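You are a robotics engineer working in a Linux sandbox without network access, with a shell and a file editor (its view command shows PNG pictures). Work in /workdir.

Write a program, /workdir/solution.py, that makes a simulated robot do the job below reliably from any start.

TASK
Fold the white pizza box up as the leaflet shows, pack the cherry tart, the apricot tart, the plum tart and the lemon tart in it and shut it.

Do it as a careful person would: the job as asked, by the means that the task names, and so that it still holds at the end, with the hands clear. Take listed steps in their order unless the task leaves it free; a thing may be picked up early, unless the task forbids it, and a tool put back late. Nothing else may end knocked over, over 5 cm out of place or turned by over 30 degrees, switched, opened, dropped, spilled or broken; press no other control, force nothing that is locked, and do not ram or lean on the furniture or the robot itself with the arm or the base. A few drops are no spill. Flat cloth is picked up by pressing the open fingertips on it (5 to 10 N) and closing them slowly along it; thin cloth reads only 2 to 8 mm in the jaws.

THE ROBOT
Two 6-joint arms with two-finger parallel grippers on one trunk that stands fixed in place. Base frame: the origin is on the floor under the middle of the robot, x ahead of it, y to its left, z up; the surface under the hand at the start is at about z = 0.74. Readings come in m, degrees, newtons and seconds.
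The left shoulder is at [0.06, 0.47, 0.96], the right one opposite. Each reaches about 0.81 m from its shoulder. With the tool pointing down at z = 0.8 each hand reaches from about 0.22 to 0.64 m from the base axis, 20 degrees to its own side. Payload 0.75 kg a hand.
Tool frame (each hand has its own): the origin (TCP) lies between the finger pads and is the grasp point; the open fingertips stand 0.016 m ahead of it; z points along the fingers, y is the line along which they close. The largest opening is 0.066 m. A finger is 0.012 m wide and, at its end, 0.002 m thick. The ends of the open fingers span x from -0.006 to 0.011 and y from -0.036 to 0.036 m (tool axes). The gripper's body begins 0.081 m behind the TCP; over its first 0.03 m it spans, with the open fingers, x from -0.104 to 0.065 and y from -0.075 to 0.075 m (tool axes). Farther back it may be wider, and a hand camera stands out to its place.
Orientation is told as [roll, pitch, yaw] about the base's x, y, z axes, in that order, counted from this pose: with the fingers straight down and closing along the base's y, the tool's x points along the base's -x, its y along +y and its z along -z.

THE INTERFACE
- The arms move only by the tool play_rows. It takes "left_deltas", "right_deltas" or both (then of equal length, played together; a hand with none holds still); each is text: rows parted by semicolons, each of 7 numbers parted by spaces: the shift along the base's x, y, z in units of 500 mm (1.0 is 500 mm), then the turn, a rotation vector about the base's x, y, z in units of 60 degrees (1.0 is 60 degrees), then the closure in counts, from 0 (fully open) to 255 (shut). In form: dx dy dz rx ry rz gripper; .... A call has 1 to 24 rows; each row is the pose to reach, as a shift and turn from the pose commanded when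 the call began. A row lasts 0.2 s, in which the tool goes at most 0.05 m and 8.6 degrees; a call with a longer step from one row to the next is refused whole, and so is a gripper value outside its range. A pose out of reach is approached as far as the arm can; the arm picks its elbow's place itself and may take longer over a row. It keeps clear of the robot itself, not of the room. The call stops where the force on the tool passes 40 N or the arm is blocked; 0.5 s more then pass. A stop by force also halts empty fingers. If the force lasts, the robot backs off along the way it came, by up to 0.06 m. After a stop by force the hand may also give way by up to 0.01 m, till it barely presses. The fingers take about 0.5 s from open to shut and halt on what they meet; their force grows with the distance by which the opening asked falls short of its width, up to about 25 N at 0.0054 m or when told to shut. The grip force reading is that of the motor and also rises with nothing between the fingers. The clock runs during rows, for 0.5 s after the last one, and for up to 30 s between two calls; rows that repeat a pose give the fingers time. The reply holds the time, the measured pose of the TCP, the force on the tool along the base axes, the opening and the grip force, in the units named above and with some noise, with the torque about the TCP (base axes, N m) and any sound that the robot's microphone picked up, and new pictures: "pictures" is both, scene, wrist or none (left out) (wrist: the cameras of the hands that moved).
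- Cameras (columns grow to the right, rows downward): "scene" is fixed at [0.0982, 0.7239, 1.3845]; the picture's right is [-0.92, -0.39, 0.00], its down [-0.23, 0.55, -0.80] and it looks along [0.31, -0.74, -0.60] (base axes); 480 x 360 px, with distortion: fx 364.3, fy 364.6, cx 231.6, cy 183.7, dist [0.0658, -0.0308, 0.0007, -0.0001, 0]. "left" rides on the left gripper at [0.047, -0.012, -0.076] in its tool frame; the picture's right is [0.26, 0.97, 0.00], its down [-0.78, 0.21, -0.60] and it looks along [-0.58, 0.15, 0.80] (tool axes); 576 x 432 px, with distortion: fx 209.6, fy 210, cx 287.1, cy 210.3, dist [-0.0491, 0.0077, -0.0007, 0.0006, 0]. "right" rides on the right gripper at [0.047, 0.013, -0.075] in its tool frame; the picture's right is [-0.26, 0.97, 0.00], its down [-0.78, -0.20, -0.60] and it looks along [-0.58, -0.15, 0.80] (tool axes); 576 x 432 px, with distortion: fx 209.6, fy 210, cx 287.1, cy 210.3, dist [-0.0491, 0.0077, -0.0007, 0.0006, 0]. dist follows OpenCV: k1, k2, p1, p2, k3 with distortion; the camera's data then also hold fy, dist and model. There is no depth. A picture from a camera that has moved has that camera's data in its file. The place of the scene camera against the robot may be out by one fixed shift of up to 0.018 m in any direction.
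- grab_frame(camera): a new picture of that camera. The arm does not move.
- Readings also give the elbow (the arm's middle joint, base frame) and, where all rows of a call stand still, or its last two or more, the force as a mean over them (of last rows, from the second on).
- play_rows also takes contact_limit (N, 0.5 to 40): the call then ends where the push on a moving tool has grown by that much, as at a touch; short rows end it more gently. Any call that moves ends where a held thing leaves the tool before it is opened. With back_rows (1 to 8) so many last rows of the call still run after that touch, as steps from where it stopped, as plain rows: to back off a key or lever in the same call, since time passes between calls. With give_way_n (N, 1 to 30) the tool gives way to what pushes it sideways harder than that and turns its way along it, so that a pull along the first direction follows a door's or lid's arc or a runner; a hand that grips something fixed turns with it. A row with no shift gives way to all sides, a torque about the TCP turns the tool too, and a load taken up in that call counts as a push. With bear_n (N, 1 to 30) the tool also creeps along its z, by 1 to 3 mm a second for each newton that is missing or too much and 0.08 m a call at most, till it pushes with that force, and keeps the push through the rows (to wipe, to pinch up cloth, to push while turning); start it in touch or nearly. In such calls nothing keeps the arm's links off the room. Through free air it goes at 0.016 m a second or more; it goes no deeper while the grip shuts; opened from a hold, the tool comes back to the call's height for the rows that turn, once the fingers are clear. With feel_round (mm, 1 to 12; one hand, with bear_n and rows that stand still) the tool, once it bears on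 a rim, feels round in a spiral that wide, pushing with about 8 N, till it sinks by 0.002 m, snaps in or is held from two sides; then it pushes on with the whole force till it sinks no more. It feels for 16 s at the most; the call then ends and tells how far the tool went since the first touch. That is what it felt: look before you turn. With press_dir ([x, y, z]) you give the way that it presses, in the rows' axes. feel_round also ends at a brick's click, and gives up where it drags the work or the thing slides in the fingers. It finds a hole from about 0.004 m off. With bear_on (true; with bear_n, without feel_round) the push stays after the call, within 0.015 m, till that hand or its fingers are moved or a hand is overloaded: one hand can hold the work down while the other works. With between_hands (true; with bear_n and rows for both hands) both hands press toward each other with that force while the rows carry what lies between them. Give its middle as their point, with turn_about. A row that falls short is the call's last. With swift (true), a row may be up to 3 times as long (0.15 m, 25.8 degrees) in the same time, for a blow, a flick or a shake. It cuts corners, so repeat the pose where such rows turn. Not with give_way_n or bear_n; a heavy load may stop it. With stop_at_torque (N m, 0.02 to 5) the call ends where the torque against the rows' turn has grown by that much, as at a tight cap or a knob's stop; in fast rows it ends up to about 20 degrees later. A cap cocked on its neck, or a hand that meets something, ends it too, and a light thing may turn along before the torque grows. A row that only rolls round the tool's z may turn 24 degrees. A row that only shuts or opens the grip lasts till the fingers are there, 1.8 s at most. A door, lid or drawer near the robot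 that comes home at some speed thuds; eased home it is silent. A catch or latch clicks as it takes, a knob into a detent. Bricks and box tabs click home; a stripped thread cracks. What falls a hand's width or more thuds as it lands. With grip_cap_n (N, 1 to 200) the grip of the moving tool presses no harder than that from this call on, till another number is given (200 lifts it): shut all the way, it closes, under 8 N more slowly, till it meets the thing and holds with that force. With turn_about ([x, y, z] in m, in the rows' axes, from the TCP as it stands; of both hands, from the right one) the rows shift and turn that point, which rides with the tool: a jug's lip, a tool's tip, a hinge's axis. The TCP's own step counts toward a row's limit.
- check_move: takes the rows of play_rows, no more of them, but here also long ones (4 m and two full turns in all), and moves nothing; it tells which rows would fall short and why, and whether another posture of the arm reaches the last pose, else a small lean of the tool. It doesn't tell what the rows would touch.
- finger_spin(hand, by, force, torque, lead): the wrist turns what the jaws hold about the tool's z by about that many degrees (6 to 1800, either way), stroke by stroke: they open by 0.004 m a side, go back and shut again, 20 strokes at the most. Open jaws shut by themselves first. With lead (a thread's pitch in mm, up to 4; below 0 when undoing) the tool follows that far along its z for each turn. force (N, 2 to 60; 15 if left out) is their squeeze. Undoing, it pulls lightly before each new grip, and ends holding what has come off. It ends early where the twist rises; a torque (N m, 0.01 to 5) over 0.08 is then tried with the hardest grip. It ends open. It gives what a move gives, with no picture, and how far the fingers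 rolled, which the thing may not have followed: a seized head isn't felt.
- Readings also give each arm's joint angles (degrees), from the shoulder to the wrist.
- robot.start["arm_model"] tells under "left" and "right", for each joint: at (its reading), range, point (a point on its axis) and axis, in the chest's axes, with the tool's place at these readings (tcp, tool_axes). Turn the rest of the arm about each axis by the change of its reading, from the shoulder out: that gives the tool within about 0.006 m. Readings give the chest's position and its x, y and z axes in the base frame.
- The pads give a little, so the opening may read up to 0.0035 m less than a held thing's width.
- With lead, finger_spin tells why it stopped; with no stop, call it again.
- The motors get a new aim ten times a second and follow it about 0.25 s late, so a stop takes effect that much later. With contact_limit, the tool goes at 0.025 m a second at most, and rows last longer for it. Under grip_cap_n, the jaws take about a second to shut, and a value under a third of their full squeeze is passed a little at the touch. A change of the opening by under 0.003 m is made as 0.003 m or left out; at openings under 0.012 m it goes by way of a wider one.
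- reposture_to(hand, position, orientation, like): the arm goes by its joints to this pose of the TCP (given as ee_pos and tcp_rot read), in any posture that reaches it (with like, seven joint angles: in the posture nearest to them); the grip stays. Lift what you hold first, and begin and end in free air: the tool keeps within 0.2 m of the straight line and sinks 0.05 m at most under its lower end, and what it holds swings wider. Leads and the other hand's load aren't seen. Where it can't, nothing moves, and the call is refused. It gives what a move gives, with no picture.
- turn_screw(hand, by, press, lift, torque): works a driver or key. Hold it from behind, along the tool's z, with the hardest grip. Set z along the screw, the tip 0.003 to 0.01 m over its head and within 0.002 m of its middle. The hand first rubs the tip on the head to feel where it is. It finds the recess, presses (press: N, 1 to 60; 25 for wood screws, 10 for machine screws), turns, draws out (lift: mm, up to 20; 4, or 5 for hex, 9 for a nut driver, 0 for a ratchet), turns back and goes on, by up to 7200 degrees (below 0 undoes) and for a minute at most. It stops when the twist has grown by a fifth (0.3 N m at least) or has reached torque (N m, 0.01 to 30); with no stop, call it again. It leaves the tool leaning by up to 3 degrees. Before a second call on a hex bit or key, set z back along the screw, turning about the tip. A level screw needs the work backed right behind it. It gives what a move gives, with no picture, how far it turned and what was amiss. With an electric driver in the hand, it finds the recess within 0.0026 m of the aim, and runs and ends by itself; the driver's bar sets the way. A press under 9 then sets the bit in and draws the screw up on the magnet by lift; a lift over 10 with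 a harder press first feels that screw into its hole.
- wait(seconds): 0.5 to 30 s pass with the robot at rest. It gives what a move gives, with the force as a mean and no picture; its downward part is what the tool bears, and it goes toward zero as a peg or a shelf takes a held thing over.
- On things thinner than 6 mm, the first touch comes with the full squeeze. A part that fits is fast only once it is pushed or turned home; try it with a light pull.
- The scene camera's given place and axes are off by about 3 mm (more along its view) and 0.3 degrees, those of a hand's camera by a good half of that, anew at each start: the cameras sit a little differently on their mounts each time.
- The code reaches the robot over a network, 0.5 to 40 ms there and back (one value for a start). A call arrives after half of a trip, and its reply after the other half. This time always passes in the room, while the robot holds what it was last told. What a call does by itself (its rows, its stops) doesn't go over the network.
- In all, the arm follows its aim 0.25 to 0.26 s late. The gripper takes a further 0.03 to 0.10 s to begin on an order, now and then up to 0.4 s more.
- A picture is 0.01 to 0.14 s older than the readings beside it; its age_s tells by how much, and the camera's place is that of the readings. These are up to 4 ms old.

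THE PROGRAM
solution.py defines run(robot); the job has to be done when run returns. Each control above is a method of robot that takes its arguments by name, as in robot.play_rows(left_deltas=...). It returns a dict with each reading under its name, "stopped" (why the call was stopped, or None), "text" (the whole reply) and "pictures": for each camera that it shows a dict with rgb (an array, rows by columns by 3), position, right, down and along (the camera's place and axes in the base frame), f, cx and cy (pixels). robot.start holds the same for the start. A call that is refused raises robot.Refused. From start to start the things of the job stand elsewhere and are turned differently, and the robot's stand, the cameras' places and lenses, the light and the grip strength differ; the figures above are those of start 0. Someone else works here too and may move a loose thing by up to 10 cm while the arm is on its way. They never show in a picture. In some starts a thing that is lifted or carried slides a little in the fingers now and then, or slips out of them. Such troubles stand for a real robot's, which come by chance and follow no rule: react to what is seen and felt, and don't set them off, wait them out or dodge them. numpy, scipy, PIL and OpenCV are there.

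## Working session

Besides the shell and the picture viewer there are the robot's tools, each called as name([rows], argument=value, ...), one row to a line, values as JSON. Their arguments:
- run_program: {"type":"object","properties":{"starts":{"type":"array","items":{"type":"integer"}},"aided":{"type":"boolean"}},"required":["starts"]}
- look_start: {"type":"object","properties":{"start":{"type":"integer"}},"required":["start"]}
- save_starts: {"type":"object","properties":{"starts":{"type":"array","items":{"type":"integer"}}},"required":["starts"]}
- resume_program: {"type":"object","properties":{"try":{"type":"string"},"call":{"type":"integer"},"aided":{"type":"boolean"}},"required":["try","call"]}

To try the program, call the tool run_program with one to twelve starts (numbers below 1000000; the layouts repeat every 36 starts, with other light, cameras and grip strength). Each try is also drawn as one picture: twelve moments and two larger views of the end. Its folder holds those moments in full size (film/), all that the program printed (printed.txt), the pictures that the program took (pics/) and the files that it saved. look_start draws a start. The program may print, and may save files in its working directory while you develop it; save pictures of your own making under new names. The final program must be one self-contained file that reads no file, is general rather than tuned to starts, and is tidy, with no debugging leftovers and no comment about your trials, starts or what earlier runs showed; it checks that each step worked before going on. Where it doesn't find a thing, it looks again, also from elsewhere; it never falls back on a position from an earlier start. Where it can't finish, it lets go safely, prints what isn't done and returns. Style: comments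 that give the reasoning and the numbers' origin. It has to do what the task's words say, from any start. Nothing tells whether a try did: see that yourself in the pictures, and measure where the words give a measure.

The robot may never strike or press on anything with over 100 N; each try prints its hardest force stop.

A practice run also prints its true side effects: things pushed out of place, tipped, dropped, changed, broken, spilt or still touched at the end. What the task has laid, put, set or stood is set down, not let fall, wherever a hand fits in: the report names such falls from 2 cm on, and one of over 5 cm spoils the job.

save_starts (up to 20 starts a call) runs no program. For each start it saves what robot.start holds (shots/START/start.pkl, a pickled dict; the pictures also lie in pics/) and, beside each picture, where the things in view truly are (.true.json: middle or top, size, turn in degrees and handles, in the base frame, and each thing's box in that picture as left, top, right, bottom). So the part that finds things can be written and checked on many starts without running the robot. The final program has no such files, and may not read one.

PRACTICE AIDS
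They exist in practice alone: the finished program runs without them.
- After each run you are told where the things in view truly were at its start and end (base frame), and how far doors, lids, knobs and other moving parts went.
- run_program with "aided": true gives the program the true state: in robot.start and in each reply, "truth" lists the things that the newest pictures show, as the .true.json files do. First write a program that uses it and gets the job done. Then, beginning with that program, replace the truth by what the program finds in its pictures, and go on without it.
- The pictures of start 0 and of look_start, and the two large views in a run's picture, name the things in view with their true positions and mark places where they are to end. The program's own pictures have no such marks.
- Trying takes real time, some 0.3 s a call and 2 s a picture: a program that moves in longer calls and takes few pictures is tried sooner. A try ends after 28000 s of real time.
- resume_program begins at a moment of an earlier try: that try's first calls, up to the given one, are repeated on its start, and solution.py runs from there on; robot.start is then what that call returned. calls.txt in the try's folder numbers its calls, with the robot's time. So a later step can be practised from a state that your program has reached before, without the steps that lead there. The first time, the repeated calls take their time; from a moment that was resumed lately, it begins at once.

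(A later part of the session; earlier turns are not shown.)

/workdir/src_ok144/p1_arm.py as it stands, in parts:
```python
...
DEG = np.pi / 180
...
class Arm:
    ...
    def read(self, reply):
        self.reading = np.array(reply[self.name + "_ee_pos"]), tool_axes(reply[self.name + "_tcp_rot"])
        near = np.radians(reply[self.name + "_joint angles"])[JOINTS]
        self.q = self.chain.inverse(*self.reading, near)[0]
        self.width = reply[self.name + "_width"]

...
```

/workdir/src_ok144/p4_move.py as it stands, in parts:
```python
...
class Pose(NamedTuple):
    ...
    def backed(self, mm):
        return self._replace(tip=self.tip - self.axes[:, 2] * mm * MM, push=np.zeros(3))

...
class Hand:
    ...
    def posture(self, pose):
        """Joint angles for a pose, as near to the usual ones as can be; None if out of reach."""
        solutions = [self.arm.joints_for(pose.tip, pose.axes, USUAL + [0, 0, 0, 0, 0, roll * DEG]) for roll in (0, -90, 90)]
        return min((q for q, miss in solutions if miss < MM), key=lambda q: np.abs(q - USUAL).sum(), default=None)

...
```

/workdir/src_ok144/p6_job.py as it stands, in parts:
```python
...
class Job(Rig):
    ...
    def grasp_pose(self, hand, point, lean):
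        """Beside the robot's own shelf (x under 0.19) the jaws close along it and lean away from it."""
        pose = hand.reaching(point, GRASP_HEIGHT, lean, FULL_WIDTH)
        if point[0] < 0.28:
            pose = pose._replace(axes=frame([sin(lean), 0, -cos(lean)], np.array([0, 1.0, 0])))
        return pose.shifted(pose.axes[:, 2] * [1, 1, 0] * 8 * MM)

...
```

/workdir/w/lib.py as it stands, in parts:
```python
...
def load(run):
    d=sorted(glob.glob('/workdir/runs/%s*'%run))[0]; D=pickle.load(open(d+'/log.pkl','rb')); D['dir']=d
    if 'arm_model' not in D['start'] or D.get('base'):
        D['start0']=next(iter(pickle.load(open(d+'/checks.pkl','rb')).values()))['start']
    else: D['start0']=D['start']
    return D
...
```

```bash
cd /workdir; cat > w/h4.py <<'E'
import pickle,sys,numpy as np
D=pickle.load(open(sys.argv[1]+'/log.pkl','rb')); a,b=map(int,sys.argv[2:4]); h=sys.argv[4]
for n in range(a,b+1):
    e=D['log'][n-1-D['base']]; r=e['rep']
    T={t['name'][:3]:np.round(np.array(t['centre'][:2])*1000).tolist() for t in r.get('truth') or [] if 'tart' in t['name']} if r.get('pictures') else ''
    print(n,e['name'][:9],e['tag'],e['args'].get('camera',''), *([np.round(np.array(r[h+'_ee_pos'])*1000),np.round(r[h+'_tcp_rot']),np.round(r[h+'_joint angles']),'w %.1f'%(r[h+'_width']*1000)] if h+'_ee_pos' in r else []),T)
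E
python3 w/h4.py runs/145_start145 28 70 right | cut -c1-200; cat src/p1_arm.py | sed -n 60,192p
```

```text
28 reposture fly/reposture  [ 432. -418.  995.] [ 1. -4.  7.] [  8.   2.   0. 100.   1.  74.   1.] w 66.1 
29 play_rows look_down/dbg_move  [ 432. -418.  995.] [ 1. -3.  7.] [  8.   2.   0. 100.   1.  74.   1.] w 66.1 
30 grab_fram clear_space/find_tart right {'che': [525.0, 469.0], 'apr': [427.0, -367.0], 'plu': [663.0, 479.0], 'lem': [674.0, -166.0]}
31 grab_fram clear_space/find_tart scene {'che': [525.0, 469.0], 'apr': [427.0, -367.0], 'plu': [663.0, 479.0], 'lem': [674.0, -166.0]}
32 reposture fly/reposture  [ 432. -418.  995.] [ 1. -3.  7.] [  8.   2.   0. 100.   1.  74.   1.] w 66.1 
33 play_rows look_down/dbg_move  [ 432. -418.  995.] [ 1. -3.  7.] [  8.   2.   0. 100.   1.  74.   1.] w 66.1 
34 grab_fram clear_space/find_tart left {'che': [525.0, 469.0], 'apr': [427.0, -367.0], 'plu': [663.0, 479.0], 'lem': [674.0, -166.0]}
35 grab_fram clear_space/find_tart scene {'che': [525.0, 469.0], 'apr': [427.0, -367.0], 'plu': [663.0, 479.0], 'lem': [674.0, -166.0]}
36 reposture fly/reposture  [ 367. -417.  993.] [ 0. 16.  9.] [  9.   3.   0. 101.   1.  92.   1.] w 66.1 
37 play_rows look_down/dbg_move  [ 366. -417.  993.] [ 1. 16.  9.] [  9.   3.   0. 101.   1.  92.   1.] w 66.1 
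38 grab_fram clear_space/find_tart right {'che': [525.0, 469.0], 'apr': [427.0, -367.0], 'plu': [663.0, 479.0], 'lem': [674.0, -166.0]}
39 grab_fram clear_space/find_tart scene {'che': [525.0, 469.0], 'apr': [427.0, -367.0], 'plu': [663.0, 479.0], 'lem': [674.0, -166.0]}
40 reposture fly/reposture  [ 366. -417.  993.] [ 1. 16.  9.] [  9.   3.   0. 101.   1.  92.   1.] w 66.1 
41 play_rows look_down/dbg_move  [ 366. -417.  993.] [ 1. 16.  9.] [  9.   3.   0. 101.   1.  92.   1.] w 66.1 
42 grab_fram clear_space/find_tart left {'che': [525.0, 469.0], 'apr': [427.0, -367.0], 'plu': [663.0, 479.0], 'lem': [674.0, -166.0]}
43 grab_fram clear_space/find_tart scene {'che': [525.0, 469.0], 'apr': [427.0, -367.0], 'plu': [663.0, 479.0], 'lem': [674.0, -166.0]}
44 reposture fly/reposture  [ 430. -259.  994.] [ 1. -3. 28.] [29. 12.  0. 88.  1. 78.  1.] w 66.1 
45 play_rows look_down/dbg_move  [ 430. -258.  994.] [ 1. -3. 29.] [29. 12.  0. 87.  1. 78.  1.] w 66.1 
46 grab_fram clear_space/find_tart right {'che': [525.0, 469.0], 'apr': [427.0, -367.0], 'plu': [663.0, 479.0], 'lem': [674.0, -166.0]}
47 grab_fram clear_space/find_tart scene {'che': [525.0, 469.0], 'apr': [427.0, -367.0], 'plu': [663.0, 479.0], 'lem': [674.0, -166.0]}
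48 reposture fly/reposture  [ 396. -375.  890.] [  1. -15.  14.] [ 16.  -1.   0. 127.   1.  39.   0.] w 66.1 
49 play_rows pick/dbg_move  [ 401. -374.  858.] [  1. -14.  14.] [ 16.   5.   0. 128.   1.  33.   0.] w 66.1 
50 grab_fram clear_space/pick right {'che': [525.0, 469.0], 'apr': [427.0, -367.0], 'plu': [663.0, 479.0], 'lem': [674.0, -166.0]}
51 play_rows pick/dbg_move  [ 413. -374.  819.] [  1. -14.  14.] [ 15.  12.   0. 127.   1.  26.   0.] w 66.1 
52 grab_fram clear_space/pick right {'che': [525.0, 469.0], 'apr': [427.0, -367.0], 'plu': [663.0, 479.0], 'lem': [674.0, -166.0]}
53 play_rows pick/dbg_move  [ 420. -372.  796.] [  0. -14.  14.] [ 15.  17.   0. 126.   0.  22.   1.] w 66.1 
54 grab_fram clear_space/pick right {'che': [525.0, 469.0], 'apr': [427.0, -367.0], 'plu': [663.0, 479.0], 'lem': [674.0, -166.0]}
55 play_rows pick/dbg_move  [ 428. -369.  761.] [  1. -14.  14.] [ 15.  24.   0. 125.   1.  17.  -0.] w 66.1 
56 play_rows pick/dbg_move  [ 428. -369.  762.] [  1. -15.  14.] [ 15.  24.   0. 125.   2.  17.  -1.] w 47.8 
57 play_rows pick/dbg_move  [ 428. -370.  792.] [  1. -14.  14.] [ 15.  18.   0. 125.   1.  22.   0.] w 47.8 
58 play_rows clear_space/dbg_move  [ 510. -379.  792.] [  1. -14.  10.] [ 11.  28.   0. 106.   1.  31.   1.] w 47.8 
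59 play_rows put/dbg_move  [ 510. -379.  786.] [  1. -14.  10.] [ 11.  29.   0. 106.   1.  31.   1.] w 47.8 
60 play_rows put/dbg_move  [ 508. -380.  760.] [  1. -14.  10.] [ 11.  33.   0. 106.   1.  27.   1.] w 47.8 
61 play_rows put/dbg_move  [ 511. -379.  824.] [  1. -15.  10.] [ 11.  24.   0. 105.   1.  36.   1.] w 65.8 
62 play_rows rise/dbg_move  [ 511. -378.  866.] [  1. -15.  10.] [ 11.  20.   0. 103.   1.  42.   0.] w 65.8 
63 reposture fly/reposture  [ 608. -200.  871.] [  2. -32.  24.] [26. 38.  0. 76.  1. 35.  0.] w 65.8 
64 play_rows pick/dbg_move  [ 622. -192.  846.] [  2. -32.  24.] [26. 43.  0. 71.  1. 34.  0.] w 65.8 
65 grab_fram clear_space/pick right {'che': [525.0, 469.0], 'plu': [663.0, 479.0], 'lem': [674.0, -166.0]}
66 play_rows pick/dbg_move  [ 645. -185.  809.] [  1. -31.  24.] [26. 52.  0. 62.  1. 35.  1.] w 65.8 
67 grab_fram clear_space/pick right {'che': [525.0, 469.0], 'plu': [663.0, 479.0], 'lem': [664.0, -94.0]}
68 reposture fly/reposture  [ 646. -184.  810.] [  1. -32.  24.] [26. 52.  0. 62.  1. 35.  1.] w 65.8 
69 play_rows look_down/dbg_move  [ 646. -184.  810.] [  1. -32.  24.] [26. 52.  0. 62.  1. 35.  1.] w 65.8 
70 grab_fram pick/find_tart left {'che': [525.0, 469.0], 'plu': [663.0, 479.0], 'lem': [661.0, -77.0]}

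    def __init__(self, model, chest):
        self.axis = [unit(model["axis"][j]) for j in JOINTS]
        self.point = [np.add(model["point"][j], chest) for j in JOINTS]
        self.zero = np.radians(model["at"])[JOINTS]
        self.limits = np.radians(model["range"])[JOINTS]
        self.tcp = np.add(model["tcp"], chest)
        self.tool = Rotation.from_matrix(np.transpose(model["tool_axes"])).as_matrix()

    def forward(self, q):
        """TCP, tool axes, and each joint's axis and place."""
        R, t, axes, points = np.eye(3), np.zeros(3), [], []
        for axis, point, angle in zip(self.axis, self.point, q - self.zero):
            axes.append(R @ axis)
            points.append(R @ point + t)
            R = R @ turn(axis * angle)
            t = points[-1] - R @ point
        return R @ self.tcp + t, R @ self.tool, np.array(axes), np.array(points)

    def inverse(self, p, R, q):
        """Joint angles near q for a pose, and by how much they miss it (m)."""
        q = np.array(q, float)
        for _ in range(40):
            p1, R1, axes, points = self.forward(q)
            error = np.r_[p - p1, 0.2 * turn_of(R @ R1.T)]
            if np.abs(error).max() < 2e-6:
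                break
            J = np.vstack([np.cross(axes, p1 - points).T, 0.2 * axes.T])
            step = np.linalg.solve(J.T @ J + 1e-6 * np.eye(6), J.T @ error)
            q = np.clip(q + step / max(1.0, np.abs(step).max() / 0.3), *self.limits.T)
        return q, np.linalg.norm(error)


TIP = np.array([4.5, 0.0, 16.0]) * MM   # middle of the fingertips in the tool frame
FULL_WIDTH = 66                         # mm
SOFTNESS = np.array([0.3, 0.27, 0.16, 0.7, 0.5, 1.0]) * DEG     # of the joints, per N m; measured

# What is learnt about each arm from the pictures, with the spread expected beforehand:
# joint zero errors, shift and turn of its foot, shift and turn of its camera on the hand,
# flex of the joints under the hand's weight (per metre of lever), and what is left over at
# the joints in the present posture.
ZERO, FOOT_SHIFT, FOOT_TURN = slice(0, 6), slice(6, 9), slice(9, 12)
EYE_SHIFT, EYE_TURN, FLEX, PLAY = slice(12, 15), slice(15, 18), slice(18, 24), slice(24, 30)
JOINT_PLAY = 0.3 * DEG
ARM_SPREAD = np.r_[np.array([1, 1, 1, 2.5, 2, 3.5]) * DEG, [5 * MM] * 3, [0.5 * DEG] * 3,
                   [1.8 * MM] * 3, [0.2 * DEG] * 3, np.array([0.01, 2, 2, 8, 5, 0.01]) * DEG, [JOINT_PLAY] * 6]


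def levers(p, R, axes, points):
    """Lever of the hand's weight (0.12 m behind the TCP) about each joint."""
    return np.einsum("ij,ij->i", np.cross(p - 0.12 * R[:, 2] - points, -UP), axes)


class Arm:
    """One arm: its readings, and the map between them and the true pose of the hand."""

    def __init__(self, name, start, errors):
        self.name = name
        self.chain = Chain(start["arm_model"][name], start["chest position"])
        self.errors = errors            # view into the estimator's state
        self.read(start)
        self.goal = self.q.copy()       # joint angles last aimed at
        self.sent = self.chain.forward(self.q)[:2]      # pose last commanded
        self.way = np.zeros(6)          # direction in which each joint last turned
        self.trim = np.zeros((2, 6))    # learnt extra lead per direction and joint
        self.opening = FULL_WIDTH       # opening last asked for (mm)
        self.push = np.zeros(3)         # force last asked of the fingertips

    def read(self, reply):
        self.reading = np.array(reply[self.name + "_ee_pos"]), tool_axes(reply[self.name + "_tcp_rot"])
        near = np.radians(reply[self.name + "_joint angles"])[JOINTS]
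        self.q = self.chain.inverse(*self.reading, near)[0]
        self.width = reply[self.name + "_width"]

    def true_pose(self, q):
        """Like Chain.forward, with the learnt errors applied."""
        e, foot = self.errors, self.chain.point[0]
        p, R, axes, points = self.chain.forward(q + e[ZERO] + e[PLAY] + e[FLEX] * levers(*self.chain.forward(q)))
        T = turn(e[FOOT_TURN])
        shift = foot + e[FOOT_SHIFT]
        return T @ (p - foot) + shift, T @ R, axes @ T.T, (points - foot) @ T.T + shift

    def tip_pose(self, q=None):
        p, R = self.true_pose(self.q if q is None else q)[:2]
        return p + R @ TIP, R

    def joints_for(self, tip, R, near):
        """Readings at which the fingertips truly are at this pose, and the miss (m)."""
        e, foot = self.errors, self.chain.point[0]
        T = turn(e[FOOT_TURN]).T
        q, miss = self.chain.inverse(T @ (tip - R @ TIP - foot - e[FOOT_SHIFT]) + foot, T @ R, near + e[ZERO])
        q = q - e[ZERO] - e[PLAY]
        return q - e[FLEX] * levers(*self.chain.forward(q)), miss

    def lead(self, q, way):
        """How far the command must lie beyond q for the joints to arrive at q.

        A soft joint sags under the hand's weight and trails by its friction, which at the
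        shoulder grows with the load. The figures are measured, in degrees.
        """
        lever = levers(*self.chain.forward(q))
        sag = np.array([0, 3.05, 1.1, 6, 2, 0]) * lever
        friction = np.array([0.18, 0.5 + 1.4 * abs(lever[1]), 0.45, 0.2, 0.2, 0.2])
        trim = self.trim.mean(0) + way * (self.trim[1] - self.trim[0]) / 2
        return (way * friction - sag) * DEG + trim

    def give(self, q, push):
        """How far the joints give way when the fingertips push with this force."""
        p, R, axes, points = self.chain.forward(q)
        return SOFTNESS * (np.cross(axes, p + R @ TIP - points) @ push)

    def command(self, goal, opening, push, gliding):
        """Make this the arm's aim; return the place, axes and opening to command for it."""
        q = goal + self.give(goal, push)
        turned = np.where(np.abs(goal - self.goal) > 0.05 * DEG, goal - self.goal,
                          q - self.goal - self.give(self.goal, self.push))
        self.way = np.clip(self.way + turned / (0.1 * DEG), -1, 1)
        self.goal, self.opening, self.push = goal, opening, push
        return *self.chain.forward(q + self.lead(q, self.way * gliding))[:2], opening

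    def learn(self):
        """At rest in free air: take what the joints fell short by into their lead."""
        short = np.clip(self.goal - self.q, -0.6 * DEG, 0.6 * DEG)
        self.trim += 0.7 * short * np.array([1 - self.way, 1 + self.way]) / 2
        self.goal = self.q.copy()

    def slacken(self, force):
        """After a stop the robot aims at where the arm is, with the load that it still bears."""
        self.sent = self.chain.forward(self.q + self.lead(self.q, np.zeros(6)) + self.give(self.q, -force))[:2]

    def halt(self, force):
        self.slacken(force)
        self.goal, self.push = self.q.copy(), -force
```

```bash
cd /workdir; python3 w/h4.py runs/145_start145 71 118 right | grep -v "grab_fram" | cut -c1-150; cat > w/h5.py <<'E'
exec(open('/workdir/w/lib.py').read())
D=load('145_start145')
class R: start=D['start0']
job=Job(R); W=job.world; W.x[:]=D['log'][60]['state']['x']
hand=job.hands['right']
for pt in ([.661,-.077],[.674,-.166],[.55,-.35],[.59,-.3],[.59,-.45]):
    for lean in (15,20,26,32,38,45,52):
        out=[]
        for back in (0,37,100,130):
            q=hand.posture(job.grasp_pose(hand,np.array(pt),lean).backed(back)); out.append(None if q is None else np.round(q[[2,4]]/DEG).tolist())
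        print(pt,lean,out)
print(np.degrees(hand.arm.chain.limits).round())
E
python3 w/h5.py
```

```text
72 play_rows rise/dbg_move  [ 627. -192.  996.] [  1. -32.  25.] [26. 37.  0. 53.  1. 58.  1.] w 65.8 
73 reposture fly/reposture  [ 432. -417.  998.] [ 1. -4.  7.] [  8.   2.   0. 100.   1.  74.   0.] w 65.8 
74 play_rows look_down/dbg_move  [ 432. -417.  998.] [ 1. -4.  7.] [  8.   2.   0. 100.   1.  74.   0.] w 65.8 
77 reposture fly/reposture  [ 432. -417.  997.] [ 1. -4.  7.] [  8.   2.   0. 100.   1.  74.   0.] w 65.8 
78 play_rows look_down/dbg_move  [ 432. -417.  997.] [ 1. -4.  7.] [  8.   2.   0. 100.   1.  74.   0.] w 65.8 
81 reposture fly/reposture  [ 367. -417.  993.] [ 1. 16.  9.] [  9.   3.   0. 101.   1.  92.   0.] w 65.8 
82 play_rows look_down/dbg_move  [ 367. -417.  993.] [ 1. 16.  9.] [  9.   3.   0. 101.   1.  92.   0.] w 65.8 
85 reposture fly/reposture  [ 367. -417.  993.] [ 1. 16.  9.] [  9.   3.   0. 101.   1.  92.   0.] w 65.8 
86 play_rows look_down/dbg_move  [ 367. -417.  993.] [ 1. 16.  9.] [  9.   3.   0. 101.   1.  92.   0.] w 65.8 
89 reposture fly/reposture  [ 431. -258.  994.] [ 1. -3. 29.] [29. 12.  0. 87.  1. 78.  0.] w 65.8 
90 play_rows look_down/dbg_move  [ 431. -257.  995.] [ 1. -3. 29.] [29. 12.  0. 87.  1. 78.  0.] w 65.8 
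93 play_rows withdraw/dbg_move  [ 431. -257.  995.] [ 1. -3. 29.] [29. 12.  0. 87.  1. 78.  0.] w 65.8 
94 play_rows withdraw/dbg_move  [ 430. -257.  999.] [ 1. -3. 29.] [29. 12.  0. 87.  1. 78.  0.] w 65.8 
95 reposture fly/reposture  [ 384. -170.  958.] [  1. -15.  41.] [42.  9.  0. 99.  1. 57.  0.] w 65.8 
96 play_rows look_down/dbg_move  [ 384. -170.  957.] [  1. -15.  41.] [ 42.   9.   0. 100.   1.  56.   0.] w 65.8 
97 reposture fly/reposture  [ 384. -170.  957.] [  1. -15.  41.] [ 42.   9.   0. 100.   1.  56.   0.] w 65.8 
98 play_rows look_down/dbg_move  [ 384. -170.  957.] [  1. -15.  41.] [ 42.   9.   0. 100.   1.  56.   0.] w 65.8 
102 reposture fly/reposture  [ 588. -125.  861.] [  2. -37.  31.] [33. 40.  0. 75.  1. 27.  0.] w 65.8 
103 play_rows pick/dbg_move  [ 603. -115.  839.] [  2. -37.  31.] [33. 46.  0. 69.  1. 27.  0.] w 65.8 
105 play_rows pick/dbg_move  [ 630. -101.  806.] [  2. -38.  31.] [33. 55.  0. 58.  1. 29.  1.] w 65.8 
107 play_rows pick/dbg_move  [641. -94. 791.] [  2. -38.  31.] [33. 60.  0. 51.  1. 32.  0.] w 65.8 
109 play_rows withdraw/dbg_move  [641. -94. 792.] [  2. -38.  31.] [33. 60.  0. 50.  1. 32.  0.] w 65.8 
110 play_rows withdraw/dbg_move  [642. -94. 796.] [  2. -38.  31.] [33. 60.  0. 50.  1. 32.  0.] w 65.8 
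111 play_rows withdraw/dbg_move  [ 620. -110.  831.] [  1. -38.  31.] [33. 50.  0. 64.  1. 29.  1.] w 65.8 
112 play_rows rise/dbg_move  [ 620. -108.  865.] [  2. -38.  31.] [33. 47.  0. 62.  1. 32.  0.] w 65.8 
113 reposture fly/reposture  [ 385. -170.  956.] [  1. -15.  41.] [ 42.   9.   0. 100.   1.  56.   1.] w 65.8 
114 play_rows look_down/dbg_move  [ 383. -172.  956.] [  1. -14.  41.] [ 42.   9.   0. 100.   0.  56.   1.] w 65.8 
115 reposture fly/reposture  [ 383. -171.  956.] [  1. -15.  41.] [ 43.   9.   0. 100.   0.  56.   1.] w 65.8 
116 play_rows look_down/dbg_move  [ 383. -171.  956.] [  1. -15.  41.] [ 43.   9.   0. 100.   0.  57.   1.] w 65.8 
[0.661, -0.077] 15 [None, None, None, None]
[0.661, -0.077] 20 [None, None, None, None]
[0.661, -0.077] 26 [None, None, [37.0, 59.0], [43.0, 58.0]]
[0.661, -0.077] 32 [None, [36.0, 46.0], [55.0, 42.0], [61.0, 42.0]]
[0.661, -0.077] 38 [None, [50.0, 32.0], [68.0, 28.0], [74.0, 28.0]]
[0.661, -0.077] 45 [[47.0, 22.0], [61.0, 17.0], [79.0, 13.0], [85.0, 12.0]]
[0.661, -0.077] 52 [[55.0, 8.0], [69.0, 3.0], [87.0, -2.0], [94.0, -3.0]]
[0.674, -0.166] 15 [None, None, None, None]
[0.674, -0.166] 20 [None, None, [38.0, 65.0], [42.0, 66.0]]
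[0.674, -0.166] 26 [None, [44.0, 50.0], [57.0, 49.0], [61.0, 50.0]]
[0.674, -0.166] 32 [[45.0, 38.0], [57.0, 36.0], [70.0, 35.0], [74.0, 36.0]]
[0.674, -0.166] 38 [[55.0, 26.0], [66.0, 24.0], [80.0, 22.0], [85.0, 23.0]]
[0.674, -0.166] 45 [[63.0, 13.0], [74.0, 10.0], [89.0, 8.0], [95.0, 7.0]]
[0.674, -0.166] 52 [[69.0, 1.0], [81.0, -3.0], [96.0, -7.0], [103.0, -8.0]]
[0.55, -0.35] 15 [[94.0, 33.0], [96.0, 37.0], [98.0, 44.0], [98.0, 47.0]]
[0.55, -0.35] 20 [[99.0, 25.0], [102.0, 28.0], [105.0, 35.0], [106.0, 38.0]]
[0.55, -0.35] 26 [[104.0, 15.0], [108.0, 18.0], [113.0, 24.0], [115.0, 27.0]]
[0.55, -0.35] 32 [[109.0, 5.0], [114.0, 7.0], [121.0, 12.0], [123.0, 16.0]]
[0.55, -0.35] 38 [[113.0, -5.0], [119.0, -4.0], [127.0, 0.0], [130.0, 4.0]]
[0.55, -0.35] 45 [[117.0, -17.0], [124.0, -17.0], [134.0, -14.0], [138.0, -12.0]]
[0.55, -0.35] 52 [[120.0, -29.0], [128.0, -30.0], [139.0, -30.0], [144.0, -29.0]]
[0.59, -0.3] 15 [[78.0, 42.0], [80.0, 44.0], [83.0, 50.0], [84.0, 53.0]]
[0.59, -0.3] 20 [[83.0, 33.0], [87.0, 35.0], [91.0, 40.0], [93.0, 44.0]]
[0.59, -0.3] 26 [[89.0, 23.0], [94.0, 24.0], [100.0, 29.0], [102.0, 32.0]]
[0.59, -0.3] 32 [[95.0, 13.0], [101.0, 14.0], [108.0, 17.0], [111.0, 20.0]]
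[0.59, -0.3] 38 [[100.0, 2.0], [106.0, 3.0], [115.0, 6.0], [119.0, 8.0]]
[0.59, -0.3] 45 [[104.0, -10.0], [112.0, -10.0], [122.0, -9.0], [127.0, -7.0]]
[0.59, -0.3] 52 [None, None, [128.0, -24.0], [133.0, -23.0]]
[0.59, -0.45] 15 [[86.0, 37.0], [89.0, 40.0], [91.0, 47.0], [91.0, 50.0]]
[0.59, -0.45] 20 [[91.0, 29.0], [95.0, 31.0], [99.0, 37.0], [100.0, 41.0]]
[0.59, -0.45] 26 [[97.0, 19.0], [101.0, 21.0], [107.0, 26.0], [109.0, 29.0]]
[0.59, -0.45] 32 [[102.0, 9.0], [107.0, 10.0], [115.0, 15.0], [117.0, 18.0]]
[0.59, -0.45] 38 [[106.0, -1.0], [113.0, -1.0], [121.0, 3.0], [125.0, 6.0]]
[0.59, -0.45] 45 [[111.0, -13.0], [118.0, -14.0], [128.0, -12.0], [132.0, -10.0]]
[0.59, -0.45] 52 [[114.0, -25.0], [122.0, -27.0], [134.0, -27.0], [139.0, -26.0]]
[[-175.  175.]
 [-104.   70.]
 [   2.  178.]
 [-175.  175.]
 [-105.  126.]
 [-175.  175.]]
```

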